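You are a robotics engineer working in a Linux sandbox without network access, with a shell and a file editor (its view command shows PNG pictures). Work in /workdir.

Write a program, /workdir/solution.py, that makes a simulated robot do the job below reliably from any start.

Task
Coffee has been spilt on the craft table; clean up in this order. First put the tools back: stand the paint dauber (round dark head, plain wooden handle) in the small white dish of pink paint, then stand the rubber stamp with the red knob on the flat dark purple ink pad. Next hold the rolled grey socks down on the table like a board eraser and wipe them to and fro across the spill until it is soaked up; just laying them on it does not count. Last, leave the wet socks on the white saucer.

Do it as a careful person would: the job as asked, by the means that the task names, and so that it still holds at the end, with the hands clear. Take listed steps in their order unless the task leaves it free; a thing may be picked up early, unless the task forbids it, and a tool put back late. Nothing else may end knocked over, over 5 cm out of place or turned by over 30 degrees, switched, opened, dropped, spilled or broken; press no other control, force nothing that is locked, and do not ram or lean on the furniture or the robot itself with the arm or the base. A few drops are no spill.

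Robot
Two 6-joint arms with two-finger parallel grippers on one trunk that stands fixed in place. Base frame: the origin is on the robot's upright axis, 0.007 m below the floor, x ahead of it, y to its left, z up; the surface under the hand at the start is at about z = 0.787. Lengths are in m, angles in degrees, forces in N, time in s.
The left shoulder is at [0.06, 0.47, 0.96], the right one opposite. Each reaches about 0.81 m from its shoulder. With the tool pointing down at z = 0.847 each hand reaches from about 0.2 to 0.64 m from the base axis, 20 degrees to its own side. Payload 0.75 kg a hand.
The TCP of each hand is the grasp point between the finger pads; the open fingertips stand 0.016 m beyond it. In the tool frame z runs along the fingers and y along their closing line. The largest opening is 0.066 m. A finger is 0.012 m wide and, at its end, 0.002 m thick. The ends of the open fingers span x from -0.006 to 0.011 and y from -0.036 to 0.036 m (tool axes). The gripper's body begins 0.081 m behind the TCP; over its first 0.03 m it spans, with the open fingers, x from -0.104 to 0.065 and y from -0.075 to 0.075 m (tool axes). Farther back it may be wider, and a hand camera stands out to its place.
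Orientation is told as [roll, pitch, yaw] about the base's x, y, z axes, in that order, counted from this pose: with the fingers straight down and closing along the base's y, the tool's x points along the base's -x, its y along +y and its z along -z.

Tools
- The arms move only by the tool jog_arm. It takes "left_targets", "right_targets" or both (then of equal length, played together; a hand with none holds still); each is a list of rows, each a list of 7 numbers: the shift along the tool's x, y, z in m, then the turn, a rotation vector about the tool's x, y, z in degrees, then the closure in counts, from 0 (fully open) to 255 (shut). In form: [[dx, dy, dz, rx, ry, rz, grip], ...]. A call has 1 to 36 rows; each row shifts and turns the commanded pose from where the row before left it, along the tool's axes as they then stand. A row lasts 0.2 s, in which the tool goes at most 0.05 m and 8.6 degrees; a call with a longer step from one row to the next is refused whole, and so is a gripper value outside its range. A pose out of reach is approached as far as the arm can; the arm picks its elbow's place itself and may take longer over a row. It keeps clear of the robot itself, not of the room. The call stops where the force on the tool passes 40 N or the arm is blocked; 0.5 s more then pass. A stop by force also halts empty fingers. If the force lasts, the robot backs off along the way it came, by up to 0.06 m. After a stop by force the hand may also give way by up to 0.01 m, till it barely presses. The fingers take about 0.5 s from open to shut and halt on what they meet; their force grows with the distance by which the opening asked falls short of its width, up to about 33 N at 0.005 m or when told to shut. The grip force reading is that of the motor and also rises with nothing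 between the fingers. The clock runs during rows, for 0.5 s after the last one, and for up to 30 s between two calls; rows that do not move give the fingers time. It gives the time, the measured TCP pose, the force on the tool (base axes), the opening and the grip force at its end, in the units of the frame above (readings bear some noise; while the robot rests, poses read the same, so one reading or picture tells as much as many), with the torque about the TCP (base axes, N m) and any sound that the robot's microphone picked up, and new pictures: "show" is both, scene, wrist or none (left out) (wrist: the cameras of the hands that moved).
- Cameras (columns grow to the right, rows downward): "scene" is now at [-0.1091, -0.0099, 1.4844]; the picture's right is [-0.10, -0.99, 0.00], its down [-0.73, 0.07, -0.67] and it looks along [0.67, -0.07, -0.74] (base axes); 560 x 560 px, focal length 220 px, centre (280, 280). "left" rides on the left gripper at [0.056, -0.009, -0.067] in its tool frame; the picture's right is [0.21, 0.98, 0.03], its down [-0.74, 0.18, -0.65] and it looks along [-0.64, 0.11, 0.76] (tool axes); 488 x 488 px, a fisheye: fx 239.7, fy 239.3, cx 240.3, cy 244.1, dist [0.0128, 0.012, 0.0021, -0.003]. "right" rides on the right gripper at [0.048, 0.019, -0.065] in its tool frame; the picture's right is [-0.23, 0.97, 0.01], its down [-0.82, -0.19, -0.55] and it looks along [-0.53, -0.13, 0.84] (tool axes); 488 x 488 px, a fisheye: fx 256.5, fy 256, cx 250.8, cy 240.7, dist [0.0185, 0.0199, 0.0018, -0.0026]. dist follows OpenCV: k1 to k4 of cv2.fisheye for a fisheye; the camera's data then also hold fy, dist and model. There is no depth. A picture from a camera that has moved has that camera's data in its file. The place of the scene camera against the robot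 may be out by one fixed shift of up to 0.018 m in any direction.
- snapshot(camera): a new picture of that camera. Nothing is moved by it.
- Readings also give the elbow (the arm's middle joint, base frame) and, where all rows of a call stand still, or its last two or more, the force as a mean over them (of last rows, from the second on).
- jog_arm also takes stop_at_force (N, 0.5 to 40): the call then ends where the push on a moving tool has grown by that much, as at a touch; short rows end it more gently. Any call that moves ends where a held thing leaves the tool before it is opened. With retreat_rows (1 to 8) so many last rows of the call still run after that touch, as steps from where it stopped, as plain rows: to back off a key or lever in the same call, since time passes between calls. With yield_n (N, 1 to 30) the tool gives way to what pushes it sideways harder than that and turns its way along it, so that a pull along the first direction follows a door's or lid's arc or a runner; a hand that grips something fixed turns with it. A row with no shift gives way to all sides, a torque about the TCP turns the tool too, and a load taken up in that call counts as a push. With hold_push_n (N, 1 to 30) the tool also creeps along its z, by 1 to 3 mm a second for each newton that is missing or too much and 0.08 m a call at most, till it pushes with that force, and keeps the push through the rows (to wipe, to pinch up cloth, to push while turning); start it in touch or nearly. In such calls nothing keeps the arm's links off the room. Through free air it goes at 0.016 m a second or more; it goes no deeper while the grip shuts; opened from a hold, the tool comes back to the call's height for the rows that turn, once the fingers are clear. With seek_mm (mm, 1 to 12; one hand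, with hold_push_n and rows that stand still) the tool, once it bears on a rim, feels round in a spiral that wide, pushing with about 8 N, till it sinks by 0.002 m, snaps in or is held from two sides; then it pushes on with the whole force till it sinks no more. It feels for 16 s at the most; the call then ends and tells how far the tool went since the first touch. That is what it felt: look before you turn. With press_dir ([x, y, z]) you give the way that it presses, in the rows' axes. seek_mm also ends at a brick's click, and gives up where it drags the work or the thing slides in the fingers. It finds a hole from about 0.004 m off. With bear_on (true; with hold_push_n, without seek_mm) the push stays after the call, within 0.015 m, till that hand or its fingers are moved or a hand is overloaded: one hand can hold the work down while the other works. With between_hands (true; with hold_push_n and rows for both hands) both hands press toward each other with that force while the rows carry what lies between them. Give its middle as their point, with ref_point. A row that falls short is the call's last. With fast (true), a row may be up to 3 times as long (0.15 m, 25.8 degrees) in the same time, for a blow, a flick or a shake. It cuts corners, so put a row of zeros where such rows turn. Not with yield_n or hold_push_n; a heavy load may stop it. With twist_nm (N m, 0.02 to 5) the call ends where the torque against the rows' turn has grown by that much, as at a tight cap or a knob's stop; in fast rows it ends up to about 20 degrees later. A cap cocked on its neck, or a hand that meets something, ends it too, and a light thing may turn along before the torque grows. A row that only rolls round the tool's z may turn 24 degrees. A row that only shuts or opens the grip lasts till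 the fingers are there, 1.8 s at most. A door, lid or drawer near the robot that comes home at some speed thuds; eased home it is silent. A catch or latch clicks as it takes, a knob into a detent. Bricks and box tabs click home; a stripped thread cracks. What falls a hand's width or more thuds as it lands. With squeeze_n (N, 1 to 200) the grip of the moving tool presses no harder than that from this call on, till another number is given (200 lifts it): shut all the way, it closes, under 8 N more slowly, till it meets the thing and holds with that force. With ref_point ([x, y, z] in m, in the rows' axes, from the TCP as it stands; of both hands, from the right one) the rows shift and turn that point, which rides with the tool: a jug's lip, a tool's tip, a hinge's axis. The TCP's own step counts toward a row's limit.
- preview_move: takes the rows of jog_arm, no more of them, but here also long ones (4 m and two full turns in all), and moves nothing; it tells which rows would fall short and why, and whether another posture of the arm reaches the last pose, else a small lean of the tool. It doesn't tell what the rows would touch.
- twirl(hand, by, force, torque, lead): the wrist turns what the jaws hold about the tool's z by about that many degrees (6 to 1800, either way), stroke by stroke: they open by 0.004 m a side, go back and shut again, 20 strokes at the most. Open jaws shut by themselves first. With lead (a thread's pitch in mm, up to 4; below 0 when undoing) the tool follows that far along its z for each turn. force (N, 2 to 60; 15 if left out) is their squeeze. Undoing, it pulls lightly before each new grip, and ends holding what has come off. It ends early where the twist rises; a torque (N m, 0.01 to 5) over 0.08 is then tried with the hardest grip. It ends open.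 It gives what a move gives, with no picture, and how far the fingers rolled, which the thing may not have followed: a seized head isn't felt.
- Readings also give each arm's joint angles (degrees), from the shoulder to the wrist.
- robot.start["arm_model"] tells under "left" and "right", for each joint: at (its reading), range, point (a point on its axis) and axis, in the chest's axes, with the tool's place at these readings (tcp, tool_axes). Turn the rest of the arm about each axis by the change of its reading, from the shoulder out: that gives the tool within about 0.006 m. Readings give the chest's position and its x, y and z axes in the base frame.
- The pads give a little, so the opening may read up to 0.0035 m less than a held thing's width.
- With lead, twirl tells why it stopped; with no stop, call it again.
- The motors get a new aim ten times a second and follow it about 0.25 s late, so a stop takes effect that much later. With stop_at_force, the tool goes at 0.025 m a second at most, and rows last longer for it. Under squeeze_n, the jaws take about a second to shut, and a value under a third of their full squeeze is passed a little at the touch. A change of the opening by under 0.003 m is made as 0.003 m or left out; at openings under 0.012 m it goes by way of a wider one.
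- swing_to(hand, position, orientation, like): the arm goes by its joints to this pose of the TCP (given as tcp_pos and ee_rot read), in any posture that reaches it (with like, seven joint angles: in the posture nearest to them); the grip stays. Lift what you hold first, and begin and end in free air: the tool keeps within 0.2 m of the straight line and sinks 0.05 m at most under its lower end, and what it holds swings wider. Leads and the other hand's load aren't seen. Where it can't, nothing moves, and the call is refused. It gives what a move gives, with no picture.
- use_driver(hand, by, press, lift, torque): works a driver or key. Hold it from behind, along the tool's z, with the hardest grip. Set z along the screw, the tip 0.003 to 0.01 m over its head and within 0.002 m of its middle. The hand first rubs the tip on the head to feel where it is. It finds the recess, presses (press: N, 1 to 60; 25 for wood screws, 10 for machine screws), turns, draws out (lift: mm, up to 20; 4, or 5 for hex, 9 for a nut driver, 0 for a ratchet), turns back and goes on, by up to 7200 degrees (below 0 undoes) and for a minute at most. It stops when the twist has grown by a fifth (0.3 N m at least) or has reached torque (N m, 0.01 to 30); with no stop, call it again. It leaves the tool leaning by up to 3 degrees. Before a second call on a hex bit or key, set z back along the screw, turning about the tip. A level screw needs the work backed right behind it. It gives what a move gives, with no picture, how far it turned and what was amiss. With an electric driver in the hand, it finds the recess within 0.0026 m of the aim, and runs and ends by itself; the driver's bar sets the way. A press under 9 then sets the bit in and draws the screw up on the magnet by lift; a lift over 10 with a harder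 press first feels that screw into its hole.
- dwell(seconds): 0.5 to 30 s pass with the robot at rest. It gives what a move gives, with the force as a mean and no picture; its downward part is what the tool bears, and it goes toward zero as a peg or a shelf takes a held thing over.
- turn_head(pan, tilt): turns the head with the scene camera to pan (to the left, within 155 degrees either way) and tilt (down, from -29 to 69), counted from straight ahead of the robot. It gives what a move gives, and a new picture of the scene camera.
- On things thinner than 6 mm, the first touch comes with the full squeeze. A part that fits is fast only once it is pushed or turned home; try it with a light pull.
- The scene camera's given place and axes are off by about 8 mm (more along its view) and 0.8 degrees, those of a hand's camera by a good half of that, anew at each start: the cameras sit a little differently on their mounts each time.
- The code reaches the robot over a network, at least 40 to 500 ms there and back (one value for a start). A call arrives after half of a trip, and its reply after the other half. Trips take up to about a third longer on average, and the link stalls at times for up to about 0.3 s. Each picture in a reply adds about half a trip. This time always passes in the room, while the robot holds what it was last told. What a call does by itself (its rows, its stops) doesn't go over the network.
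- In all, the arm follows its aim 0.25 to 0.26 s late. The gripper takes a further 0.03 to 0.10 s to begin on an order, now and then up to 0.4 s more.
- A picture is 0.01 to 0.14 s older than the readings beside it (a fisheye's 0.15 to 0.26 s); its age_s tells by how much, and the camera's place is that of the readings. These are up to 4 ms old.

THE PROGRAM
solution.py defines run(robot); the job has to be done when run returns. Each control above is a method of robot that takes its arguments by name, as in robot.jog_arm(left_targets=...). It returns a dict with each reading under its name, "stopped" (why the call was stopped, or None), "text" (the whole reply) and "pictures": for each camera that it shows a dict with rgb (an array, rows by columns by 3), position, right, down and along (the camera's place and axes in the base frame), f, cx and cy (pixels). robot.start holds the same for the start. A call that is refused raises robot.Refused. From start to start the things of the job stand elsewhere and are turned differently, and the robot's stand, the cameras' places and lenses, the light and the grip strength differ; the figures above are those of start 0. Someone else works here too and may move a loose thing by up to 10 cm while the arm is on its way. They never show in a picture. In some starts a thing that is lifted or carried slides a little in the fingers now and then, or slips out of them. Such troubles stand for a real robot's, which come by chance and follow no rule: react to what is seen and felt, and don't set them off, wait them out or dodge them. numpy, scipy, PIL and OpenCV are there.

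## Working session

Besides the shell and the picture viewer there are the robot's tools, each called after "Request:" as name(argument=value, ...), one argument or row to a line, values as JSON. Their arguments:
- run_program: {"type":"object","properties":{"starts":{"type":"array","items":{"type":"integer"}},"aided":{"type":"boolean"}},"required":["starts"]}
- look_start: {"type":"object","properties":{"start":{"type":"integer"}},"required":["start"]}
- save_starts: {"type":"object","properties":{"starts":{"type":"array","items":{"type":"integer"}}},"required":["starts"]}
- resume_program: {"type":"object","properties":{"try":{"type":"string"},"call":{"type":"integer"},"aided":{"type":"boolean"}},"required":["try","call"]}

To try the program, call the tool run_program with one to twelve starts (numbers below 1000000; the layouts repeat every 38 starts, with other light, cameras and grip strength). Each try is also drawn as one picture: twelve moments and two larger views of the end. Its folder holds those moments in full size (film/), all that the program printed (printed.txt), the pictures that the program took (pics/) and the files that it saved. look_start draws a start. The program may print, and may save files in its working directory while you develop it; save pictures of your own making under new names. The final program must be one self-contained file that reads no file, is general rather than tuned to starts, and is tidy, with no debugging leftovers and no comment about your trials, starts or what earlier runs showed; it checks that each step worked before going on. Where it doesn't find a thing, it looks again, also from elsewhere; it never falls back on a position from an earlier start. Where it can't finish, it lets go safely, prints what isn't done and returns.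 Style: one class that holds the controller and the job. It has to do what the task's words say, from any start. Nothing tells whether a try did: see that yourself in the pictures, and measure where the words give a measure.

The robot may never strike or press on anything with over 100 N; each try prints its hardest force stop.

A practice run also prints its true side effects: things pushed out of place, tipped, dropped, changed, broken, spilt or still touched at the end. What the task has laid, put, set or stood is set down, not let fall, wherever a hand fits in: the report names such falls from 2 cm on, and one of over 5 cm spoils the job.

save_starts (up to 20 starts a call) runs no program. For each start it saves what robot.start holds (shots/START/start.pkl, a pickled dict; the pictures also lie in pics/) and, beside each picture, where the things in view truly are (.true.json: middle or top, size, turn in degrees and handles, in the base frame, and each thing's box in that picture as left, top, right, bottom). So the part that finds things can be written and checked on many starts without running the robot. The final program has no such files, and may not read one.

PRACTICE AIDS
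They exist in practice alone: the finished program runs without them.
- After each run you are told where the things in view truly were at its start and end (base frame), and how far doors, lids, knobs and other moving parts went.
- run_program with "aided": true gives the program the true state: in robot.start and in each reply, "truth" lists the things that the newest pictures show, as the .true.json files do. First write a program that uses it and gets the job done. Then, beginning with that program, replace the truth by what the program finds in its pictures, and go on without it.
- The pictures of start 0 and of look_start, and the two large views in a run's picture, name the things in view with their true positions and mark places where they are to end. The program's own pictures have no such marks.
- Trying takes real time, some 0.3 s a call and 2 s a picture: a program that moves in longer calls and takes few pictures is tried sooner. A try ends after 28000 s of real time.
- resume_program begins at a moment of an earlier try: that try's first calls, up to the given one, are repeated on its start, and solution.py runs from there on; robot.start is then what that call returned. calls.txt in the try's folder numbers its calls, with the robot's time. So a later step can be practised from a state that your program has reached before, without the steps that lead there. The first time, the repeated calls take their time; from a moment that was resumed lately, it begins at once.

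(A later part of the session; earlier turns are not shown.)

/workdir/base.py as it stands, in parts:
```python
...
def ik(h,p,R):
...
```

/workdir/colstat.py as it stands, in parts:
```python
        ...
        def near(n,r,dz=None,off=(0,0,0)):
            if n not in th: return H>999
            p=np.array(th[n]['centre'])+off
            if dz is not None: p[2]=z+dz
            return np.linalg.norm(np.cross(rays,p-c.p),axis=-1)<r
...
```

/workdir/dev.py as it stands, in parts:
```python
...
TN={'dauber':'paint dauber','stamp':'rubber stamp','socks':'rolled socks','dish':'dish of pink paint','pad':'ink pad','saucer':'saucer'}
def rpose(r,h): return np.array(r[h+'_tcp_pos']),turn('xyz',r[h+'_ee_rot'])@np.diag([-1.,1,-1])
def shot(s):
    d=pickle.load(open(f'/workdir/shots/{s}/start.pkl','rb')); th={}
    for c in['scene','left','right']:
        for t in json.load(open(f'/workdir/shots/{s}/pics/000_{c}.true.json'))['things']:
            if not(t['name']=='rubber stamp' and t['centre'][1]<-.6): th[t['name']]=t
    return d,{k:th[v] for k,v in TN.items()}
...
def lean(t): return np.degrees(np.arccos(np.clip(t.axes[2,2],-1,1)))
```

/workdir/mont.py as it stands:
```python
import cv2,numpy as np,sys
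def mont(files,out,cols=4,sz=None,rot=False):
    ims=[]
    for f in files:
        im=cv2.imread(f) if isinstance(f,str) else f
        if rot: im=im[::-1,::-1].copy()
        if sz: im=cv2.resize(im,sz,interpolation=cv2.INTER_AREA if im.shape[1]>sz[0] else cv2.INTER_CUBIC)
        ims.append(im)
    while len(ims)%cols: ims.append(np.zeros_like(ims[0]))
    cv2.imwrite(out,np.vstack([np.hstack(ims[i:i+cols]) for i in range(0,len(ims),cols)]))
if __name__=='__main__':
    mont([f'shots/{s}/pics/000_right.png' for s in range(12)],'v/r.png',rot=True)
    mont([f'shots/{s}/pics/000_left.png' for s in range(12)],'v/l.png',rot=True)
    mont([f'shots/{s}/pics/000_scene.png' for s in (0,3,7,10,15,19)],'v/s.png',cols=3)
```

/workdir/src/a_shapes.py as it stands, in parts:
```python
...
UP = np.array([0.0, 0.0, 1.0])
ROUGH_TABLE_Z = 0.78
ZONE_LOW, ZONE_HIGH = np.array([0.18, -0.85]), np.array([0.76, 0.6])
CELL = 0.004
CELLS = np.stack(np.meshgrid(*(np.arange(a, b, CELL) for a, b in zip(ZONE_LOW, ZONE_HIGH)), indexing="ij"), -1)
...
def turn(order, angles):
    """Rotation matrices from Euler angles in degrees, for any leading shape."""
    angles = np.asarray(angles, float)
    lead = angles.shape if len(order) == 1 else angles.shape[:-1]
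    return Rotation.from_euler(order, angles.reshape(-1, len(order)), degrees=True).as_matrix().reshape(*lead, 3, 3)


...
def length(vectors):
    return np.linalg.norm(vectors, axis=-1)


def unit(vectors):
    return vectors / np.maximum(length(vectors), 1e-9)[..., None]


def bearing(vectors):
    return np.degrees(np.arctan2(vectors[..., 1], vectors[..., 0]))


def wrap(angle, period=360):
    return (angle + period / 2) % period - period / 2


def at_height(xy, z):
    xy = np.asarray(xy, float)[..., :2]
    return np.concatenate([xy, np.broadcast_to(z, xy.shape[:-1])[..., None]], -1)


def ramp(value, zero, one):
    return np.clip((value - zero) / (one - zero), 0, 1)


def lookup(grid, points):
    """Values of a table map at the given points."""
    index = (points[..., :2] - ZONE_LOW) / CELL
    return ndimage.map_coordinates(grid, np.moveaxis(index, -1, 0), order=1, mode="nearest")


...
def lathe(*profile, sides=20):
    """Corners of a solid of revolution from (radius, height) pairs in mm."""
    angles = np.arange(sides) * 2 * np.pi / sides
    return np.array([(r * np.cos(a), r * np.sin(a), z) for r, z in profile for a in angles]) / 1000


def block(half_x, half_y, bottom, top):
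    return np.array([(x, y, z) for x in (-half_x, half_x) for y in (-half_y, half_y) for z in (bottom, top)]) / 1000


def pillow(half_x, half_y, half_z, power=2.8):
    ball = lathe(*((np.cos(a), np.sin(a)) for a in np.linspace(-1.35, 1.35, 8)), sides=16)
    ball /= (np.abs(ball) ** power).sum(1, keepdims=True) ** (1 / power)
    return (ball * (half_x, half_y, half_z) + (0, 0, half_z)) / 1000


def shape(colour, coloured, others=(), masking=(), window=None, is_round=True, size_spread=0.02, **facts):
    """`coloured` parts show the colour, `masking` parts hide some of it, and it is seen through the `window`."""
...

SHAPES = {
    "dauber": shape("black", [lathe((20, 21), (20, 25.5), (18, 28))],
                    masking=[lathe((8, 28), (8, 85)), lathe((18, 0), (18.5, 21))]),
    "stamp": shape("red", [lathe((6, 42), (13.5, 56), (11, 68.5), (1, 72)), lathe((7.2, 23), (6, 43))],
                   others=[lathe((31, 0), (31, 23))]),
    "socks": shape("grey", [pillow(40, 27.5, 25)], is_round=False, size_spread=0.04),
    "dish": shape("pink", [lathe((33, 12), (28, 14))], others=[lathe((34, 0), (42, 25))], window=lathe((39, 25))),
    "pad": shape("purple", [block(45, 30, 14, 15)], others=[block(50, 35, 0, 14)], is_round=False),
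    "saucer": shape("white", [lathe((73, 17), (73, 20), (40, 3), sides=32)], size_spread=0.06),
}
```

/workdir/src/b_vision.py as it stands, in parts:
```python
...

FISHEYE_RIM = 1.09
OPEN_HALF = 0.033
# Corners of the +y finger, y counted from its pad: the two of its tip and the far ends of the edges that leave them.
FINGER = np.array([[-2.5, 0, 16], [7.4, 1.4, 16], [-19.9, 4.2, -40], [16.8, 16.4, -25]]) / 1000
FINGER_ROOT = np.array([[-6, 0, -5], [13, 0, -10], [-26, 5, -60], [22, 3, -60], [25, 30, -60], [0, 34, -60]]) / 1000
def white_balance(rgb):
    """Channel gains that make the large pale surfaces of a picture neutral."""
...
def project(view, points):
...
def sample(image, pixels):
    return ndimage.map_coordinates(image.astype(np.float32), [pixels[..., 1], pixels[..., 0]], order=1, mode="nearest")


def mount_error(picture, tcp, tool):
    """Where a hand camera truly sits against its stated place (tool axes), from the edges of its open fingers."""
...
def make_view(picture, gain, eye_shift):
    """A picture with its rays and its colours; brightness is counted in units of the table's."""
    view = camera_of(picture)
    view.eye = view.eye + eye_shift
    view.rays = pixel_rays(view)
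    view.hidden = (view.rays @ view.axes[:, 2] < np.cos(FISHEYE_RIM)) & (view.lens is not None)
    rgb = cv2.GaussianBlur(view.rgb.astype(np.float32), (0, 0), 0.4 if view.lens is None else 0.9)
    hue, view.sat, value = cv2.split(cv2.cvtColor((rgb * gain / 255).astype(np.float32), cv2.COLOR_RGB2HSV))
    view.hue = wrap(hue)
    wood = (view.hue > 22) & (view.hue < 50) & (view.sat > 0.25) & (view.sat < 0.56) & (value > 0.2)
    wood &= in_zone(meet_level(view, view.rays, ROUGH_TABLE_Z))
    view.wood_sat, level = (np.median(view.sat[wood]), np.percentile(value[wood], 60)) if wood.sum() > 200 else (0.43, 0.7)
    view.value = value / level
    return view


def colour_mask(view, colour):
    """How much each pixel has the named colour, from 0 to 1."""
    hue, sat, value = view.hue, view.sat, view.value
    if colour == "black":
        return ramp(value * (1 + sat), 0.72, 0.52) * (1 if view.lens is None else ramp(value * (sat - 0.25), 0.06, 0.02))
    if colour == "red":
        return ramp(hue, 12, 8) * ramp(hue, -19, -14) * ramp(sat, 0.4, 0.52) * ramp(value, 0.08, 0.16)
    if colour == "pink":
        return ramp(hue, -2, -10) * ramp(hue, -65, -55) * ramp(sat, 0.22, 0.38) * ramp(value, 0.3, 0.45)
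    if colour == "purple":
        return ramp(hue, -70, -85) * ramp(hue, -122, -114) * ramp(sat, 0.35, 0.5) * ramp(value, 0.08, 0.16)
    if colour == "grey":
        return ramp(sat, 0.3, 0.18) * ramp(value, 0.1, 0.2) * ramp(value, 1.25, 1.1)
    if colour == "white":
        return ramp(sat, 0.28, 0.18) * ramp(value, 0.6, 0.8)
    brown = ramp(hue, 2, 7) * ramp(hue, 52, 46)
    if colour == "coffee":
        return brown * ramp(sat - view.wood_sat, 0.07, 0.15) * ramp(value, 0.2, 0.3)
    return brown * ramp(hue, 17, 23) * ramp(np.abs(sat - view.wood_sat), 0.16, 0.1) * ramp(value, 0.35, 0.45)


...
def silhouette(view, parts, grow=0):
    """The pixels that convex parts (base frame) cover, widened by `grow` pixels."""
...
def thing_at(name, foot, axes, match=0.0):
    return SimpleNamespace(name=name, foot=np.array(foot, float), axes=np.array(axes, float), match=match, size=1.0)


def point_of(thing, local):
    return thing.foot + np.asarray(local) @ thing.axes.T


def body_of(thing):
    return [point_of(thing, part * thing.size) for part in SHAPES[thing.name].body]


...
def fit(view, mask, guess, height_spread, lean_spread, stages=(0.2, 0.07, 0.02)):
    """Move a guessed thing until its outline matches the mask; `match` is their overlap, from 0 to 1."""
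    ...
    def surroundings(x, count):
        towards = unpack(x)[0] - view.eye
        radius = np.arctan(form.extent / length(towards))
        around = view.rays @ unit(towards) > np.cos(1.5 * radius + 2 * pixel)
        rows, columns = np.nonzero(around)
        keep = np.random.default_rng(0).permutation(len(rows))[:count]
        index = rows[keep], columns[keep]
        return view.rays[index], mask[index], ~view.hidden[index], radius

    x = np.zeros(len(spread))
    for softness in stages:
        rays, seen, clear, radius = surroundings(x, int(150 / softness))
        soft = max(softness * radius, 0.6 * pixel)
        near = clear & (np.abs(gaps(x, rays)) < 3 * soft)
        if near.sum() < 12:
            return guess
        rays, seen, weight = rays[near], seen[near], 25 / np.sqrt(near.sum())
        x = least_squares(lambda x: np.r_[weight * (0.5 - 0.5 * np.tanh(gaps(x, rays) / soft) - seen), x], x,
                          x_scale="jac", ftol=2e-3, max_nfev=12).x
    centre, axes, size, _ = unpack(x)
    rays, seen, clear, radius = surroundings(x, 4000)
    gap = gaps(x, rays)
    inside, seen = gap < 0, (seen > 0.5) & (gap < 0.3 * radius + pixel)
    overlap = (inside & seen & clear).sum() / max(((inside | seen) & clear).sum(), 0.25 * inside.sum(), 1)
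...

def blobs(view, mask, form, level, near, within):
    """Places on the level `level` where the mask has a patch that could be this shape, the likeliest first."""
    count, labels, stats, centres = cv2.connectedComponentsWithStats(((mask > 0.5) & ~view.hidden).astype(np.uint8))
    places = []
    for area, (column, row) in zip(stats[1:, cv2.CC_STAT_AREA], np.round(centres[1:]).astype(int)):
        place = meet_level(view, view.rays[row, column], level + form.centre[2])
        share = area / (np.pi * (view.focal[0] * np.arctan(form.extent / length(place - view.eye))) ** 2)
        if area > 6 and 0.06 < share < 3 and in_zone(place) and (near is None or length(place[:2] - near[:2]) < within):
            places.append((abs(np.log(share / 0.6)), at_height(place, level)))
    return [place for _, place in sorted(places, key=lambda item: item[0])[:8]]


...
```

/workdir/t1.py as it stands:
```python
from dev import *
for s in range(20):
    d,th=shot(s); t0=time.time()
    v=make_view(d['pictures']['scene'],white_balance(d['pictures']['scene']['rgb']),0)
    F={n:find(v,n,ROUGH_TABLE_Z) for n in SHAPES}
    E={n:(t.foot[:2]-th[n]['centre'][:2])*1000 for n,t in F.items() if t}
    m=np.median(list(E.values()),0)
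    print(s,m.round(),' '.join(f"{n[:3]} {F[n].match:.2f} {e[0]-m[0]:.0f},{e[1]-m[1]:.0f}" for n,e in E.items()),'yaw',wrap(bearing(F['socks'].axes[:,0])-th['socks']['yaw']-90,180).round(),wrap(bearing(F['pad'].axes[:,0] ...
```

View /workdir/v/a.png

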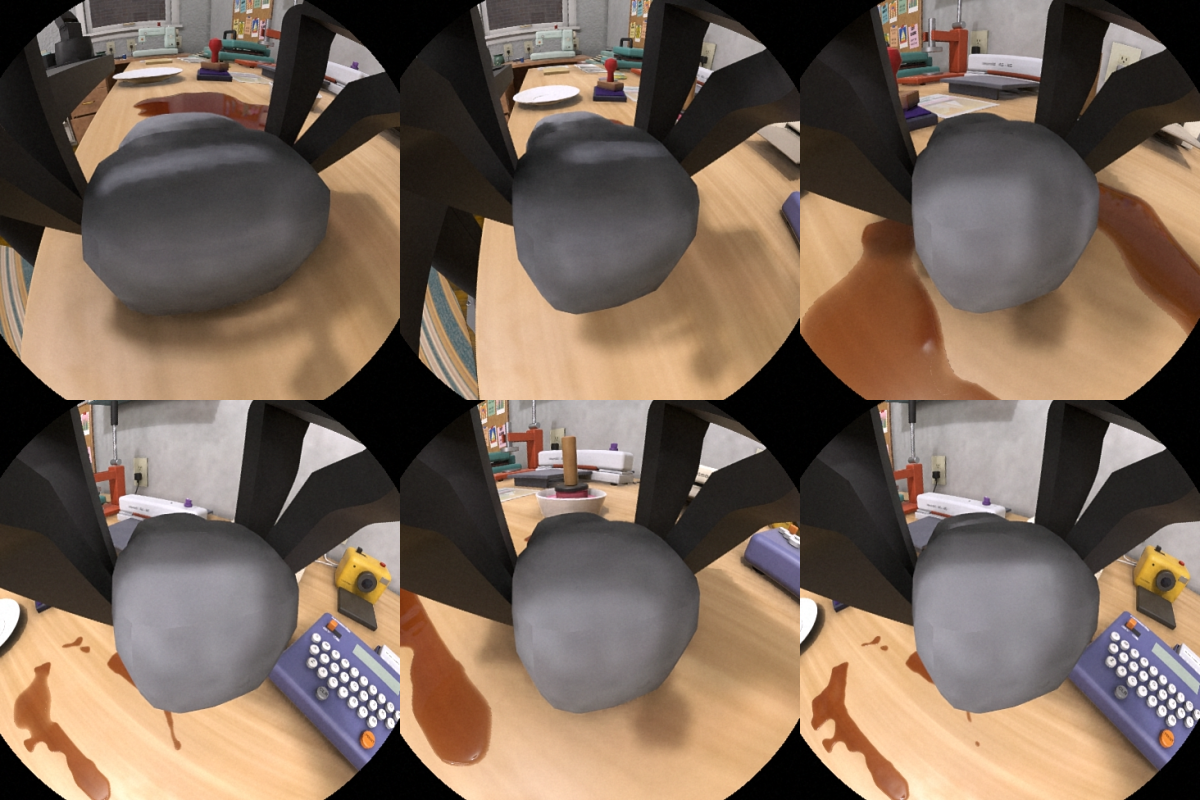

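```bash
cd /workdir && python3 - <<'EOF'
import re
a=open('src/a_shapes.py').read()
i=a.index('SHAPES = {')
a=a[:i]+'''SHAPES = {
    "dauber": shape("black", [lathe((20, 21), (20, 25.5), (18, 28))],
                    masking=[lathe((8, 28), (8, 85)), lathe((18, 0), (18.5, 21))],
                    grip_height=0.064, grip_width=(0.008, 0.024), home="dish"),
    "stamp": shape("red", [lathe((6, 42), (13.5, 56), (11, 68.5), (1, 72)), lathe((7.2, 23), (6, 43))],
                   others=[lathe((31, 0), (31, 23))], grip_height=0.056, grip_width=(0.008, 0.032), home="pad"),
    "socks": shape("grey", [pillow(41, 28.5, 25)], is_round=False, size_spread=0.04,
                   grip_height=0.037, grip_width=(0.015, 0.062), home="saucer"),
    "dish": shape("pink", [lathe((36, 13), (30, 15))], others=[lathe((34, 0), (42, 25))], window=lathe((40.5, 25)),
                  seat=0.006, leeway=0.018),
    "pad": shape("purple", [block(45, 30, 14, 15)], others=[block(50, 35, 0, 14)], is_round=False,
                 seat=0.015, leeway=0.018),
    "saucer": shape("white", [lathe((73, 17), (73, 20), (40, 3), sides=32)], size_spread=0.06,
                    seat=0.008, leeway=0.03),
}
'''
a=a.replace('CELL = 0.004','CELL = 0.005')
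a=a.replace('''    """Values of a table map at the given points."""
    index = (points[..., :2] - ZONE_LOW) / CELL
''','''    """Values of a flat or a spatial map of the table at the given points."""
    index = (points[..., :grid.ndim] - at_height(ZONE_LOW, ROUGH_TABLE_Z)[:grid.ndim]) / CELL
''').replace('map_coordinates(grid, np','map_coordinates(grid.astype(np.float32), np')
open('src/a_shapes.py','w').write(a)

b=open('src/b_vision.py').read()
i=b.index('def blobs(')
b=b[:i]+'''def from_above(view, image, z):
    """An image laid onto the table's grid at height z; zero where the camera does not see."""
    return sample(image * ~view.hidden, project(view, at_height(CELLS, z)))


def likely_places(view, mask, form, level, allowed):
    """Places at height `level` where the mask has a patch of about this shape's size, the likeliest first."""
    patches = from_above(view, mask, level + form.centre[2])
    width = 0.55 * form.extent / CELL
    response = ndimage.gaussian_filter(patches, width) - ndimage.gaussian_filter(patches, 1.8 * width)
    peaks = allowed & (response > 0.04) & (response == ndimage.maximum_filter(response, int(3 * width)))
    return list(at_height(CELLS[peaks], level)[np.argsort(-response[peaks])[:8]])


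def bare_around(view, thing):
    """How much of the ring around a thing is bare or wet table."""
    form = SHAPES[thing.name]
    centre = point_of(thing, form.centre)
    off_centre = length(view.rays - unit(centre - view.eye)) * length(centre - view.eye) / form.extent
    ring = (off_centre > 1.2) & (off_centre < 1.9) & ~view.hidden
    return view.bare[ring].mean() if ring.any() else 0.0


def find(view, name, level, allowed, expected=None):
    """The best match for a thing that rests at height `level` on one of the allowed cells, or None."""
    form = SHAPES[name]
    mask = colour_mask(view, form.colour)
    spreads = (0.0005, 0.5) if view.lens is None else (0.012, 4 if name in TOOLS else 1.5)
    guesses = [thing_at(name, place, turn("z", yaw)) for place in likely_places(view, mask, form, level, allowed)
               for yaw in ([0] if form.is_round else [0, 60, 120])] + ([expected] if expected else [])

    def merit(thing):
        return thing.match + 0.4 * bare_around(view, thing)

    guesses.sort(key=lambda guess: -merit(fit(view, mask, guess, *spreads, stages=(0.2,))))
    found = [fit(view, mask, guess, *spreads) for guess in guesses[:2]]
    return max((thing for thing in found if thing.match > FAIR_MATCH), key=merit, default=None)


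def around(point, radius):
    return length(CELLS - point[:2]) < radius


def footprint(part):
    """The cells of the table under a convex part."""
    cells = np.zeros(CELLS.shape[:2], np.uint8)
    corners = np.round((part[:, :2] - ZONE_LOW) / CELL).astype(np.int32)[:, ::-1].copy()
    return cv2.fillConvexPoly(cells, cv2.convexHull(corners), 1) > 0


def distance_from(cells):
    return ndimage.distance_transform_edt(~cells) * CELL if cells.any() else np.ones(cells.shape)


def largest_patch(cells):
    labels, count = ndimage.label(cells)
    return labels == 1 + np.bincount(labels.ravel())[1:].argmax() if count else cells
'''
b=b.replace('''FISHEYE_RIM = 1.09
''','''FISHEYE_RIM = 1.09
FAIR_MATCH, GOOD_MATCH = 0.55, 0.75
''')
b=b.replace('''[pixels[..., 1], pixels[..., 0]], order=1, mode="nearest")''','''[pixels[..., 1], pixels[..., 0]], order=1)''')
b=b.replace('''    view.value = value / level
''','''    view.value = value / level
    view.bare = np.minimum(colour_mask(view, "wood") + colour_mask(view, "coffee"), 1)
''')
b=b.replace('''        return ramp(sat, 0.3, 0.18) * ramp(value, 0.1, 0.2) * ramp(value, 1.25, 1.1)''',
'''        return ramp(sat, 0.28, 0.16) * ramp(value, 0.1, 0.2) * ramp(value, 1.15, 1.0)''')
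b=b.replace('''        if near.sum() < 12:
            return guess''','''        if near.sum() < 12:
            return thing_at(guess.name, guess.foot, guess.axes)''')
b=b.replace('''        around = view.rays @ unit(towards) > np.cos(1.5 * radius + 2 * pixel)
        rows, columns = np.nonzero(around)''','''        rows, columns = np.nonzero(view.rays @ unit(towards) > np.cos(1.5 * radius + 2 * pixel))''')
open('src/b_vision.py','w').write(b)
a=open('src/a_shapes.py').read()
a+='''TOOLS = ("dauber", "stamp")
ERRANDS = (*TOOLS, "socks")
'''
open('src/a_shapes.py','w').write(a)
EOF
cat > src/c_arms.py <<'EOF'


# ---------------------------------------------------------------- the arms
# A pose is (x, y, z, heading, tilt): the TCP, and the way and the angle by which the fingertips lean from straight down.

SIDES = {"right": -1, "left": 1}
SHOULDERS = {hand: np.array([0.06, 0.47 * side, 0.96]) for hand, side in SIDES.items()}
UPPER_ARM, FOREARM, HAND = 0.3059, 0.3, 0.1997
LONGEST_STRETCH = 0.588
STAND_EDGE, STAND_TOP = 0.185, 0.835
DOWN = np.diag([-1.0, 1.0, -1.0])
RISE = np.array([0.0, 0.0, 1.0, 0.0, 0.0])
PINCH = np.array([0.0015, 0.0, -0.006])
# Waist, shoulder and elbow, in degrees: how far each trails its command when it moves, and how far it sags.
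FRICTION, SAG = np.array([0.05, 1.0, 0.3]), np.array([0.0, 0.75, 0.0])
NEVER = 1000.0


def other_hand(hand):
    return "left" if hand == "right" else "right"


def tool_axes(pose):
    return turn("yz", np.stack([-pose[..., 4], pose[..., 3]], -1)) @ DOWN


def shifted(pose, shift):
    return pose + np.r_[shift, 0, 0]


def wrist_of(hand, pose):
    return pose[..., :3] - HAND * tool_axes(pose)[..., 2] - SHOULDERS[hand]


def arm_angles(hand, pose):
    """Waist, shoulder (from upright) and elbow (from straight), in degrees."""
    wrist = wrist_of(hand, pose)
    elbow = np.arccos(np.clip((length(wrist) ** 2 - UPPER_ARM ** 2 - FOREARM ** 2) / (2 * UPPER_ARM * FOREARM), -1, 0.97))
    shoulder = np.arctan2(length(wrist[..., :2]), wrist[..., 2])
    shoulder = shoulder - np.arctan2(FOREARM * np.sin(elbow), UPPER_ARM + FOREARM * np.cos(elbow))
    return np.stack([bearing(wrist), np.degrees(shoulder), np.degrees(elbow)], -1)


def forearm_axes(angles):
    return turn("ZY", np.stack([angles[..., 0], angles[..., 1] + angles[..., 2]], -1))


def with_lead(hand, pose, lead):
    """The TCP and the tool's axes when waist, shoulder and elbow are turned further by `lead`."""
    angles = arm_angles(hand, pose)
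    forearm = forearm_axes(angles + lead)
    tool = forearm @ forearm_axes(angles).T @ tool_axes(pose)
    upper_arm = turn("ZY", (angles + lead)[:2])
    return SHOULDERS[hand] + UPPER_ARM * upper_arm[:, 2] + FOREARM * forearm[:, 2] + HAND * tool[:, 2], tool


def glide(hand, start, end, shares, bulge=0.0):
    """Poses at the given shares of the way from start to end, which goes round the shoulder."""
    ends = []
    for pose in (start, end):
        wrist = wrist_of(hand, pose)
        ends.append(np.array([bearing(wrist), length(wrist[:2]), *pose[2:]]))
    poses = ends[0] + shares[:, None] * (ends[1] - ends[0])
    radius = poses[:, 1] + bulge * np.sin(np.pi * shares)
    wrists = SHOULDERS[hand] + radius[:, None] * turn("z", poses[:, 0])[..., 0]
    poses[:, :2] = (wrists + HAND * tool_axes(poses)[..., 2])[:, :2]
    return poses


def eased(hand, start, end, stride, bulge=0.0):
    """One pose a row from start to end, at `stride` metres a row on average, setting off and arriving gently."""
    way = length(np.diff(glide(hand, start, end, np.linspace(0, 1, 12), bulge)[:, :3], axis=0)).sum()
    rows = int(max(way / stride, np.abs(end[3:] - start[3:]).max() / 5)) + 2
    return glide(hand, start, end, 0.5 - 0.5 * np.cos(np.linspace(0, np.pi, rows + 1)[1:]), bulge)


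def grip_poses(name, feet, headings, tilts):
    """The poses that hold a thing standing at `feet`; the three arguments broadcast."""
    poses = np.stack(np.broadcast_arrays(*np.moveaxis(feet, -1, 0), headings, tilts), -1).astype(float)
    poses[..., :3] += SHAPES[name].grip_height * UP - tool_axes(poses) @ PINCH
    return poses


def drawn_back(poses, rise):
    """Poses higher by `rise` and a little back along the fingers, from where the hand's camera sees the work."""
    poses = poses + rise * RISE
    poses[..., :2] -= 0.8 * rise * tool_axes(poses)[..., :2, 2]
    return poses


def hand_points(poses, opening):
    """Points on the two fingers, the camera and the gripper's body, eight for each."""
    finger = np.linspace([[-3, 2, 16], [8, 3, 16]], [[-24, 8, -55], [20, 32, -55]], 4).reshape(-1, 3) / 1000
    finger += (0, opening / 2, 0)
    camera = block(18, 32, -95, -55) + (0.055, 0, 0)
    body = np.array([(x, side * y, -81) for x, y in ((-104, 30), (-40, 75), (0, 75), (40, 75)) for side in (1, -1)]) / 1000
    local = np.array([finger, finger * (1, -1, 1), camera, body])
    return poses[..., None, None, :3] + np.einsum("...ij,gpj->...gpi", tool_axes(poses), local)


def strain(hand, poses):
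    """How awkward poses are for an arm; NEVER where it cannot take them."""
    angles = arm_angles(hand, poses)
    stretch = length(wrist_of(hand, poses))
    fingers = np.einsum("...ji,...j->...i", forearm_axes(angles), tool_axes(poses)[..., 2])
    twist = np.abs(poses[..., 3] - angles[..., 0])
    unfit = (stretch > LONGEST_STRETCH) | (stretch < 0.17) | (fingers[..., 0] < 0.15) | (fingers[..., 2] < -0.5) | (twist > 140)
    return NEVER * unfit + ramp(stretch, 0.54, LONGEST_STRETCH) ** 2 + ramp(fingers[..., 0], 0.35, 0.15) + (twist / 150) ** 2


def grip_costs(hand, poses, room):
    """What it costs to come down to poses and open the hand there: the arm's strain and nearness to other things."""
    clearance = lookup(room, hand_points(poses, 2 * OPEN_HALF)).min(-1)
    crowding = (2 * ramp(clearance, 0.03, 0) ** 2 + 10 * ramp(clearance, 0.006, 0)).sum(-1)
    tilt = poses[..., 4]
    leaning = 0.3 * (tilt / 30) ** 2 + 4 * ramp(tilt, 40, 65)
    return np.maximum(strain(hand, poses), strain(hand, drawn_back(poses, 0.08))) + crowding + leaning
EOF
cat > t6.py <<'EOF'
from dev import *
L=pickle.load(open('runs/003_start2/log.pkl','rb'))
P=[e for e in L if 'right' in e['r']['pictures']]
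e0=P[0]
gain=white_balance(e0['r']['pictures']['right']['rgb'])
off,c=mount_error(e0['r']['pictures']['right'],*rpose(e0['r'],'right')); print(off,c,gain)
ims=[]
z0=e0['truth']['rolled socks']['foot_top_z'][0]; print(z0)
for i,e in enumerate(P[1:]):
    p,R=rpose(e['r'],'right')
    t0=time.time()
    v=make_view(e['r']['pictures']['right'],gain,R@off)
    o=e['r']['right_opening']/2
    f=np.vstack([FINGER,FINGER_ROOT])+(0,o,0)
    v.hidden|=silhouette(v,[p+f@R.T,p+(f*(1,-1,1))@R.T],2)
    names=['dauber','dish'] if i<12 else ['stamp','pad'] if i<24 else ['socks']
    s=f'{i} tcpz {(p[2]-z0)*1000:.0f} '
    for n in names:
        T=e['truth'][TN[n]]; c=np.array([*T['centre'][:2],T['foot_top_z'][0]])
        t=find(v,n,c[2],around(c,.12),thing_at(n,c+(.008,-.008,0),turn('z',T['yaw']+90*(n=='socks'))))
        if t:
            s+=f"| {n} m{t.match:.2f} err {((t.foot-c)*1000).round()} sz {t.size:.2f} lean {lean(t):.1f}/{T['tilt']} yaw {wrap(bearing(t.axes[:,0])-T['yaw'],90):.0f}"
            v.hidden|=silhouette(v,body_of(t),5)
    if not 12<i<18: print(s,round(time.time()-t0,1))
    if i>30: break
# joint lags
import base
for e in L[1:40:3]:
    p,R=rpose(e['r'],'right'); print((base.ik('right',*e['cmd']['right'])-base.ik('right',p,R)).round(2))
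EOF
python3 t6.py; sed -i 's/find(v,n,ROUGH_TABLE_Z)/find(v,n,ROUGH_TABLE_Z,True)/' t1.py; python3 t1.py
```

```text
[-0.006  0.     0.011] 0.6043593 [0.974 1.011 1.015]
0.777
0 tcpz 206 | dauber m0.96 err [-4. 15.  5.] sz 1.00 lean 6.1/0 yaw 38| dish m0.99 err [-5. 15. 11.] sz 1.01 lean 4.2/0 yaw -3 0.5
1 tcpz 148 | dauber m0.98 err [-3.  7.  5.] sz 1.00 lean 4.7/0 yaw 38| dish m0.98 err [-1.  6.  9.] sz 1.00 lean 4.2/0 yaw 44 0.6
2 tcpz 112 | dauber m0.98 err [-0.  3.  5.] sz 1.00 lean 4.7/0 yaw 35| dish m0.99 err [2. 1. 9.] sz 1.00 lean 4.1/0 yaw 45 0.5
3 tcpz 67 | dauber m0.95 err [ 2. -1.  5.] sz 1.00 lean 4.6/0 yaw 13| dish m0.99 err [ 3. -5. 10.] sz 1.00 lean 3.6/0 yaw 5 0.5
4 tcpz 67 | dauber m0.96 err [ 3. -4.  7.] sz 1.00 lean 2.4/4 yaw -2 0.5
5 tcpz 114 | dauber m0.96 err [ 2. -2.  7.] sz 1.00 lean 1.7/5 yaw 5| dish m0.99 err [-0. -2. 12.] sz 1.00 lean 4.2/0 yaw 39 0.5
6 tcpz 173 | dauber m0.97 err [ 0. -0.  7.] sz 1.00 lean 1.2/5 yaw -35| dish m0.99 err [-6. 11.  6.] sz 1.00 lean 2.4/0 yaw 4 0.7
7 tcpz 111 | dauber m0.97 err [ 2. -2.  7.] sz 1.00 lean 1.7/5 yaw -37| dish m0.99 err [-3.  4.  6.] sz 1.00 lean 3.0/0 yaw 2 0.5
8 tcpz 83 | dauber m0.93 err [ 2. -2.  8.] sz 1.00 lean 2.2/5 yaw 2| dish m0.97 err [-2.  1.  7.] sz 1.00 lean 4.3/0 yaw 26 0.6
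9 tcpz 74 | dauber m0.90 err [ 7. -1.  9.] sz 1.00 lean 11.4/5 yaw -24| dish m0.98 err [-2. -0.  8.] sz 1.00 lean 3.3/0 yaw 38 0.5
10 tcpz 71 | dauber m0.88 err [ 7. -3. 11.] sz 1.00 lean 12.9/5 yaw -44| dish m0.98 err [-2. -1. 10.] sz 1.00 lean 3.1/0 yaw 22 0.6
11 tcpz 170 | dauber m0.97 err [-2. 10.  4.] sz 1.00 lean 2.9/4 yaw -34| dish m0.98 err [-7.  9. 13.] sz 1.01 lean 2.2/0 yaw -3 0.5
12 tcpz 201 | stamp m0.98 err [-2.  3.  6.] sz 1.00 lean 5.3/0 yaw 1 0.3
18 tcpz 173 | stamp m0.98 err [-1. -6.  6.] sz 1.00 lean 1.5/5 yaw 12| pad m1.00 err [-4.  3.  4.] sz 1.00 lean 0.3/1 yaw -1 0.4
19 tcpz 112 | stamp m0.98 err [-1. -9.  6.] sz 1.00 lean 4.5/4 yaw -22| pad m0.99 err [ 1. -1.  3.] sz 1.00 lean 0.3/1 yaw -1 0.4
20 tcpz 83 | stamp m0.97 err [ 0. -9.  6.] sz 1.00 lean 4.7/4 yaw 13| pad m0.99 err [ 13. -13. -31.] sz 0.99 lean 0.7/1 yaw -2 0.5
21 tcpz 74 | stamp m0.97 err [  1. -10.   6.] sz 1.00 lean 3.6/4 yaw -13| pad m0.99 err [ 14. -14. -26.] sz 0.99 lean 1.0/1 yaw -2 0.5
22 tcpz 74 | stamp m0.96 err [ 2. -9.  6.] sz 1.00 lean 2.1/4 yaw 4| pad m1.00 err [ 14. -15. -27.] sz 0.99 lean 0.8/1 yaw -2 0.4
23 tcpz 175 | stamp m0.97 err [-7.  1. 14.] sz 1.00 lean 4.5/1 yaw 10 0.3
24 tcpz 189 | socks m0.91 err [-6. 17.  8.] sz 1.02 lean 1.7/0 yaw -1 0.2
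25 tcpz 122 | socks m0.89 err [-2.  8.  7.] sz 1.01 lean 3.7/0 yaw -3 0.3
26 tcpz 83 | socks m0.88 err [-1.  1.  7.] sz 1.01 lean 4.7/0 yaw -1 0.3
27 tcpz 32 | socks m0.96 err [  5. -12.   5.] sz 1.00 lean 5.4/0 yaw 8 0.4
28 tcpz 31 | socks m0.93 err [ 5. -2.  3.] sz 1.00 lean 1.7/0 yaw -6 0.3
29 tcpz 81 | socks m0.94 err [2. 1. 4.] sz 1.00 lean 2.4/1 yaw -4 0.3
30 tcpz 31 | socks m0.91 err [ 2. -5.  4.] sz 1.00 lean 2.1/3 yaw -4 0.3
31 tcpz 31 | socks m0.87 err [-2. -2.  5.] sz 1.00 lean 2.3/4 yaw 15 0.3
[-0.11 -0.02  0.02  0.22 -0.05 -0.  ]
[-0.   -1.71 -0.01  0.27 -0.37  0.07]
[-0.11  0.33  0.16  0.15  0.02 -0.12]
[-0.03  0.51  0.51  0.15 -0.62  0.09]
[ 0.08 -0.09 -0.24 -0.12 -0.18  0.44]
[-0.07  0.33 -0.22  0.14 -0.11  0.04]
[ 0.12 -1.8  -0.28 -0.33 -0.22  0.61]
[ 0.2  -1.78 -0.59 -0.14  0.26  0.43]
[ 0.23  0.29 -0.44 -0.06  0.04  0.11]
[ 0.06 -0.49 -0.04  0.21 -0.57  0.1 ]
[ 0.08  0.34  0.29 -0.2  -0.45  0.4 ]
[ 0.11 -2.08 -0.35 -0.36 -0.43  0.56]
[-0.07  0.12 -0.17  0.14 -0.28  0.08]
0 [54. 13.] dau 0.71 -137,255 sta 0.88 3,-12 soc 0.93 0,-14 dis 0.94 7,-4 pad 0.64 -0,5 sau 0.99 -9,4 yaw 0.0 -81.0 2.0
1 [ 8. 11.] dau 0.82 4,-2 sta 0.89 -1,-4 soc 0.79 5,-8 dis 0.99 1,2 pad 0.94 -3,4 sau 0.99 -4,9 yaw 1.0 -0.0 2.1
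2 [10.  9.] dau 0.77 306,602 sta 0.95 -3,-2 soc 0.91 -4,-4 dis 0.96 0,-1 pad 0.99 -0,1 sau 0.99 1,3 yaw -1.0 -1.0 2.1
3 [-5.  4.] dau 0.93 2,-0 sta 0.83 -4,-0 soc 0.87 -1,4 dis 0.88 1,0 pad 0.97 -1,-0 sau 1.00 2,0 yaw -9.0 -0.0 2.0
4 [32. -5.] dau 0.96 0,-3 sta 0.94 5,-3 soc 0.92 -0,-11 dis 0.97 2,3 pad 0.96 -1,5 sau 0.98 -3,4 yaw 1.0 1.0 2.1
5 [-11.   7.] dau 0.97 1,7 sta 0.88 -1,4 soc 0.93 7,-0 dis 0.99 -1,0 pad 0.98 -1,-4 sau 0.99 6,-6 yaw 0.0 -1.0 2.1
6 [8. 5.] dau 0.81 -383,-719 sta 0.90 -3,-1 soc 0.90 -3,-1 dis 0.98 4,1 pad 0.98 3,3 sau 0.99 5,8 yaw -3.0 -1.0 2.2
7 [19. -8.] dau 0.71 8,-4 sta 0.94 1,-1 soc 0.92 -1,-11 dis 0.97 4,1 pad 0.99 -2,3 sau 0.99 -3,5 yaw -4.0 0.0 2.2
8 [18. -9.] dau 0.98 7,-1 sta 0.92 1,-5 soc 0.92 -5,-4 dis 0.98 2,1 pad 0.99 -1,3 sau 0.99 -3,4 yaw -2.0 0.0 2.0
9 [-0.  7.] dau 0.74 215,578 sta 0.84 2,0 soc 0.91 4,-8 dis 0.97 -2,-0 pad 0.98 -5,-2 sau 0.98 -3,1 yaw 5.0 -0.0 2.1
10 [23. -1.] dau 0.80 4,-2 sta 0.93 -0,-4 soc 0.91 -9,-10 dis 0.99 3,2 pad 0.95 -0,6 sau 0.99 0,8 yaw 7.0 0.0 2.0
11 [23. -3.] dau 0.63 1,-5 sta 0.98 2,-3 soc 0.91 -4,-15 dis 0.98 3,3 pad 0.99 -1,7 sau 0.99 -5,6 yaw -1.0 1.0 2.2
12 [12. 18.] dau 0.66 122,-422 sta 0.88 2,-2 soc 0.88 9,-8 dis 0.94 -2,2 pad 0.97 -7,4 sau 1.00 -6,3 yaw -4.0 1.0 2.2
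13 [16.  3.] dau 0.88 5,-4 sta 0.85 2,-2 soc 0.89 -2,-11 dis 0.98 2,2 pad 0.97 -2,5 sau 1.00 -4,2 yaw 0.0 1.0 2.0
14 [27.  5.] dau 0.93 3,-4 sta 0.88 4,-1 soc 0.70 -17,-0 dis 0.99 2,0 pad 0.99 -2,2 sau 1.00 -4,2 yaw 2.0 -0.0 2.2
15 [0. 3.] dau 0.65 -107,-211 sta 0.86 8,-5 soc 0.88 -1,-2 dis 0.98 6,2 pad 0.98 -0,3 sau 0.99 0,6 yaw -1.0 0.0 2.3
16 [12. 18.] dau 0.62 33,-479 sta 0.92 1,-3 soc 0.90 0,-4 dis 0.99 -0,3 pad 0.97 -4,5 sau 1.00 -4,4 yaw -7.0 1.0 2.2
17 [25. 17.] dau 0.98 3,-3 sta 0.59 113,714 soc 0.92 -5,-8 dis 0.62 4,-13 pad 0.98 -4,3 sau 0.99 -3,3 yaw 5.0 1.0 2.5
18 [ 7. 24.] dau 0.98 1,-4 sta 0.92 -3,-2 soc 0.85 -0,-0 dis 0.96 0,0 pad 0.98 0,3 sau 1.00 -1,2 yaw -18.0 -1.0 2.1
19 [-2.  9.] dau 0.87 0,-2 sta 0.63 -139,191 soc 0.89 -7,-8 dis 0.99 3,-1 pad 0.99 2,5 sau 1.00 -0,1 yaw 4.0 -1.0 2.2
```

```bash
cd /workdir && cat > t4.py <<'EOF'
from dev import *
ims=[]
for s in range(20):
    d,th=shot(s)
    v=make_view(d['pictures']['scene'],white_balance(d['pictures']['scene']['rgb']),0)
    c=np.array(th['dauber']['centre'])
    t=find(v,'dauber',.78,around(c,.06))
    u=project(v,c+(.012,0,0)).round().astype(int); sl=np.s_[u[1]-18:u[1]+18,u[0]-15:u[0]+15]
    im=cv2.resize(v.rgb[sl][...,::-1],(180,216),interpolation=cv2.INTER_NEAREST); cv2.putText(im,f'{s} {t.match if t else 0:.2f}',(2,15),0,.6,(255,255,255),2)
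    ims+=[im,cv2.resize(np.dstack([colour_mask(v,'black')[sl]*255]*3).astype(np.uint8),(180,216),interpolation=cv2.INTER_NEAREST)]
mont(ims,'v/a.png',cols=10)
EOF
python3 t4.py
```

```text
(no output)
```

View /workdir/v/a.png

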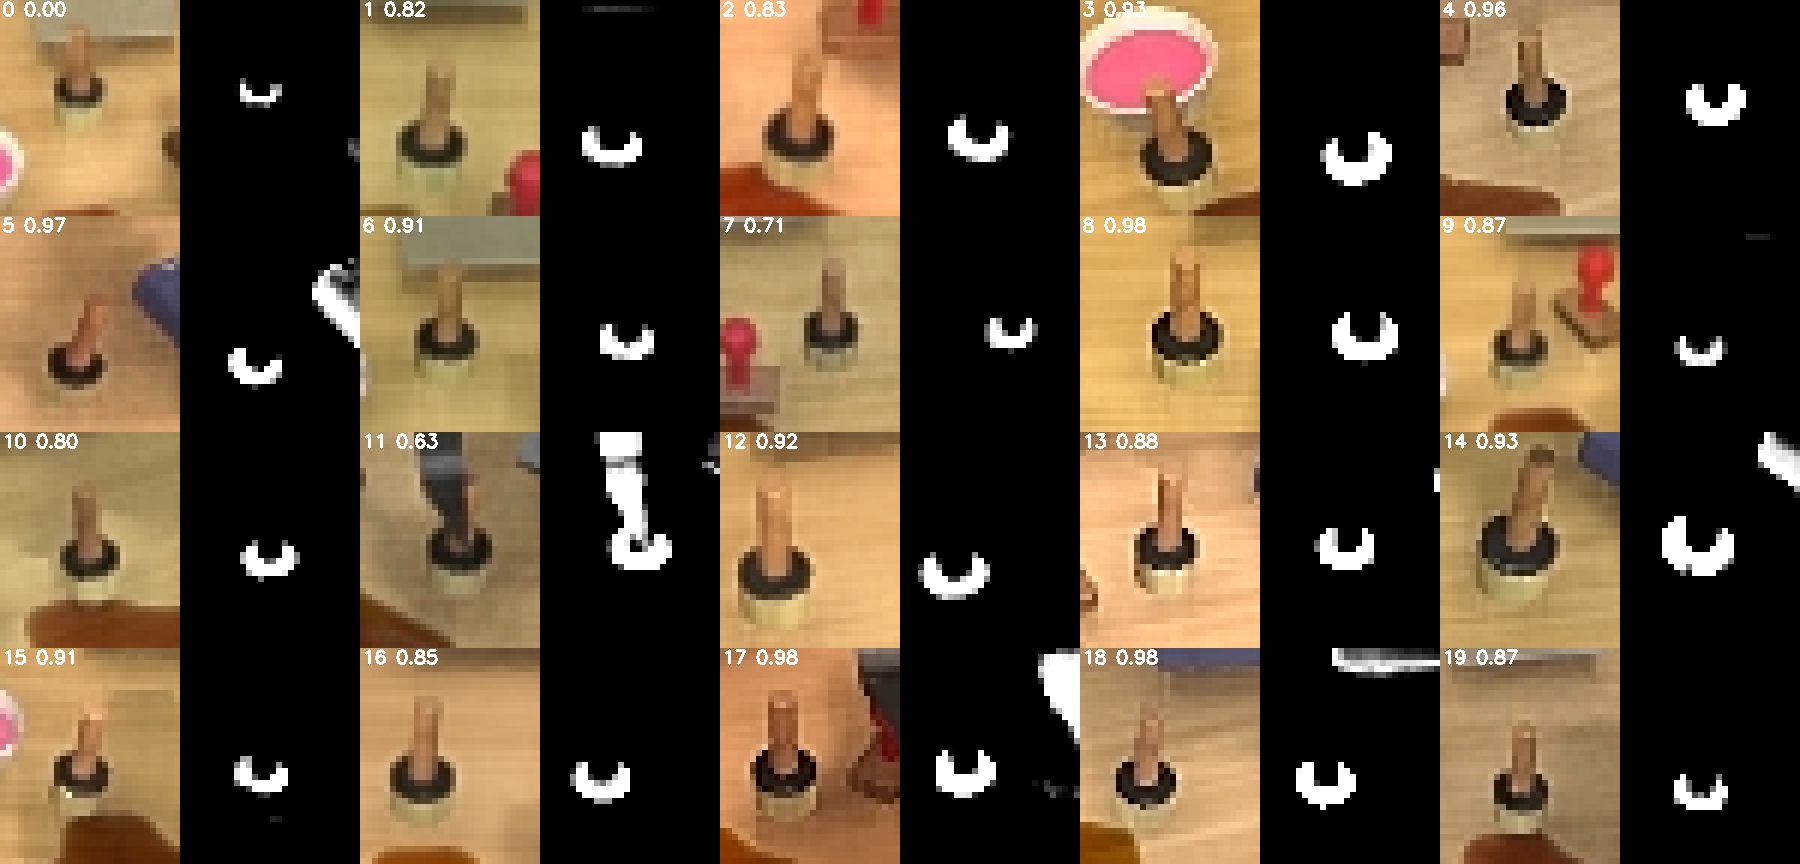

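```bash
cd /workdir && python3 - <<'EOF'
b=open('src/b_vision.py').read()
b=b.replace('''    if colour == "black":
        return ramp(value * (1 + sat), 0.72, 0.52) * (1 if view.lens is None else ramp(value * (sat - 0.25), 0.06, 0.02))
''','''    if colour == "black" and view.lens is None:
        return ramp(value * (1 + sat), 0.92, 0.62)
    if colour == "black":
        return ramp(value * (1 + sat), 0.72, 0.52) * ramp(value * (sat - 0.25), 0.06, 0.02)
''')
b=b.replace('''    return list(at_height(CELLS[peaks], level)[np.argsort(-response[peaks])[:8]])''',
'''    response *= 0.05 + ndimage.gaussian_filter(from_above(view, view.bare, level), 3 * width) ** 2
    return list(at_height(CELLS[peaks], level)[np.argsort(-response[peaks])[:6]])''')
open('src/b_vision.py','w').write(b)
a=open('src/a_shapes.py').read()
a=a.replace('lathe((36, 13), (30, 15))','lathe((36.5, 15), (30, 17))').replace('window=lathe((40.5, 25))','window=lathe((41, 26))')
open('src/a_shapes.py','w').write(a)
EOF
python3 t1.py | cut -c1-110; python3 t6.py | head -14
```

```text
0 [55.  7.] dau 0.89 14,-2 sta 0.88 1,-6 soc 0.93 -1,-8 dis 0.95 4,2 pad 0.64 -2,12 sau 0.99 -10,10 yaw 0.0 -8
1 [ 7. 11.] dau 0.91 4,-2 sta 0.89 -0,-4 soc 0.79 6,-8 dis 0.98 0,2 pad 0.94 -3,4 sau 0.99 -4,9 yaw 1.0 -0.0 1
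2 [10.  8.] dau 0.86 1,-1 sta 0.95 -2,-1 soc 0.91 -4,-3 dis 0.95 -1,1 pad 0.99 1,3 sau 0.99 1,4 yaw -1.0 -1.0 
3 [-6.  4.] dau 0.93 3,-0 sta 0.83 -3,-0 soc 0.87 -0,3 dis 0.87 0,0 pad 0.97 -1,-0 sau 1.00 3,0 yaw -9.0 -0.0 
4 [32. -5.] dau 0.92 0,-3 sta 0.94 5,-3 soc 0.92 -0,-11 dis 0.97 1,3 pad 0.96 -1,5 sau 0.98 -3,5 yaw 1.0 1.0 1
5 [-11.   7.] dau 0.85 1,7 sta 0.88 -1,4 soc 0.93 7,-0 dis 0.99 -2,0 pad 0.98 -1,-4 sau 0.99 6,-6 yaw 0.0 -1.0
6 [11.  5.] dau 0.93 2,-1 sta 0.90 -5,-1 soc 0.90 -6,-1 dis 0.96 -0,1 pad 0.98 0,3 sau 0.99 3,8 yaw -3.0 -1.0 
7 [19. -8.] dau 0.88 8,-4 sta 0.94 1,-1 soc 0.92 -1,-11 dis 0.97 3,1 pad 0.99 -2,3 sau 0.99 -3,5 yaw -4.0 0.0 
8 [17. -9.] dau 0.93 7,-2 sta 0.92 2,-5 soc 0.92 -4,-4 dis 0.98 1,2 pad 0.99 -1,3 sau 0.99 -2,4 yaw -2.0 0.0 1
9 [-1.  7.] dau 0.83 2,-0 sta 0.84 3,0 soc 0.91 5,-8 dis 0.98 -2,0 pad 0.98 -4,-1 sau 0.98 -2,1 yaw 5.0 -0.0 1
10 [23. -0.] dau 0.81 4,-2 sta 0.93 -0,-4 soc 0.91 -9,-10 dis 0.99 1,2 pad 0.95 -0,6 sau 0.99 0,8 yaw 7.0 0.0 
11 [24. -3.] dau 0.59 1,-5 sta 0.98 1,-2 soc 0.91 -5,-15 dis 0.98 2,2 pad 0.99 -1,7 sau 0.99 -5,6 yaw -1.0 1.0
12 [12. 20.] dau 0.94 2,-0 sta 0.88 3,-4 soc 0.88 10,-10 dis 0.94 -2,0 pad 0.97 -6,2 sau 1.00 -5,1 yaw -4.0 1.
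13 [16.  3.] dau 0.82 6,-3 sta 0.85 3,-2 soc 0.89 -1,-11 dis 0.98 1,2 pad 0.97 -1,5 sau 1.00 -3,2 yaw 0.0 1.0 
14 [26.  5.] dau 0.92 4,-4 sta 0.88 5,-1 soc 0.70 -16,-0 dis 0.99 1,0 pad 0.99 -1,2 sau 1.00 -3,2 yaw 2.0 -0.0
15 [3. 5.] dau 0.95 3,-0 sta 0.86 5,-7 soc 0.88 -3,-3 dis 0.98 2,0 pad 0.98 -3,1 sau 0.99 -2,4 yaw -1.0 0.0 1.
16 [11. 20.] dau 0.94 3,-1 sta 0.92 2,-5 soc 0.90 1,-6 dis 0.99 -1,1 pad 0.97 -3,3 sau 1.00 -4,3 yaw -7.0 1.0 
17 [24. 17.] dau 0.92 3,-3 sta 0.59 114,714 soc 0.92 -5,-8 dis 0.63 3,-13 pad 0.98 -3,3 sau 0.99 -3,3 yaw 5.0 
18 [ 6. 24.] dau 0.94 1,-4 sta 0.92 -2,-2 soc 0.85 0,-0 dis 0.96 -1,0 pad 0.98 1,3 sau 1.00 -0,2 yaw -18.0 -1.
19 [-1.  9.] dau 0.95 1,-3 sta 0.63 -140,191 soc 0.89 -7,-8 dis 0.99 1,-1 pad 0.99 1,5 sau 1.00 -1,1 yaw 4.0 -
[-0.006  0.     0.011] 0.6043593 [0.974 1.011 1.015]
0.777
0 tcpz 206 | dauber m0.96 err [-4. 15.  5.] sz 1.00 lean 6.1/0 yaw 38| dish m0.99 err [-4. 16.  7.] sz 1.00 lean 4.2/0 yaw -13 0.5
1 tcpz 148 | dauber m0.98 err [-3.  7.  5.] sz 1.00 lean 4.7/0 yaw 38| dish m0.99 err [-0.  7.  6.] sz 1.00 lean 4.1/0 yaw 40 0.6
2 tcpz 112 | dauber m0.98 err [-0.  3.  5.] sz 1.00 lean 4.7/0 yaw 35| dish m0.99 err [3. 3. 6.] sz 1.00 lean 3.9/0 yaw 12 0.6
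3 tcpz 67 | dauber m0.95 err [ 2. -1.  5.] sz 1.00 lean 4.6/0 yaw 13| dish m1.00 err [ 5. -3.  7.] sz 1.00 lean 3.3/0 yaw -36 0.6
4 tcpz 67 | dauber m0.96 err [ 3. -4.  7.] sz 1.00 lean 2.4/4 yaw -2 0.5
5 tcpz 114 | dauber m0.96 err [ 2. -2.  7.] sz 1.00 lean 1.7/5 yaw 5| dish m0.99 err [1. 0. 9.] sz 1.00 lean 3.8/0 yaw 18 0.5
6 tcpz 173 | dauber m0.97 err [ 0. -0.  7.] sz 1.00 lean 1.2/5 yaw -35| dish m0.99 err [-5. 11.  2.] sz 1.00 lean 2.3/0 yaw 5 0.7
7 tcpz 111 | dauber m0.97 err [ 2. -2.  7.] sz 1.00 lean 1.7/5 yaw -37| dish m0.99 err [-2.  4.  2.] sz 1.00 lean 3.1/0 yaw -34 0.7
8 tcpz 83 | dauber m0.93 err [ 2. -2.  8.] sz 1.00 lean 2.2/5 yaw 2| dish m0.96 err [-1.  2.  4.] sz 1.00 lean 4.1/0 yaw 1 0.6
9 tcpz 74 | dauber m0.90 err [ 7. -1.  9.] sz 1.00 lean 11.4/5 yaw -24| dish m0.98 err [-2.  0.  5.] sz 1.00 lean 3.5/0 yaw 5 0.5
10 tcpz 71 | dauber m0.88 err [ 7. -3. 11.] sz 1.00 lean 12.9/5 yaw -44| dish m0.99 err [-2. -0.  7.] sz 1.00 lean 3.3/0 yaw 38 0.6
11 tcpz 170 | dauber m0.97 err [-2. 10.  4.] sz 1.00 lean 2.9/4 yaw -34| dish m0.99 err [-6.  9.  9.] sz 1.00 lean 2.0/0 yaw 6 0.6
```

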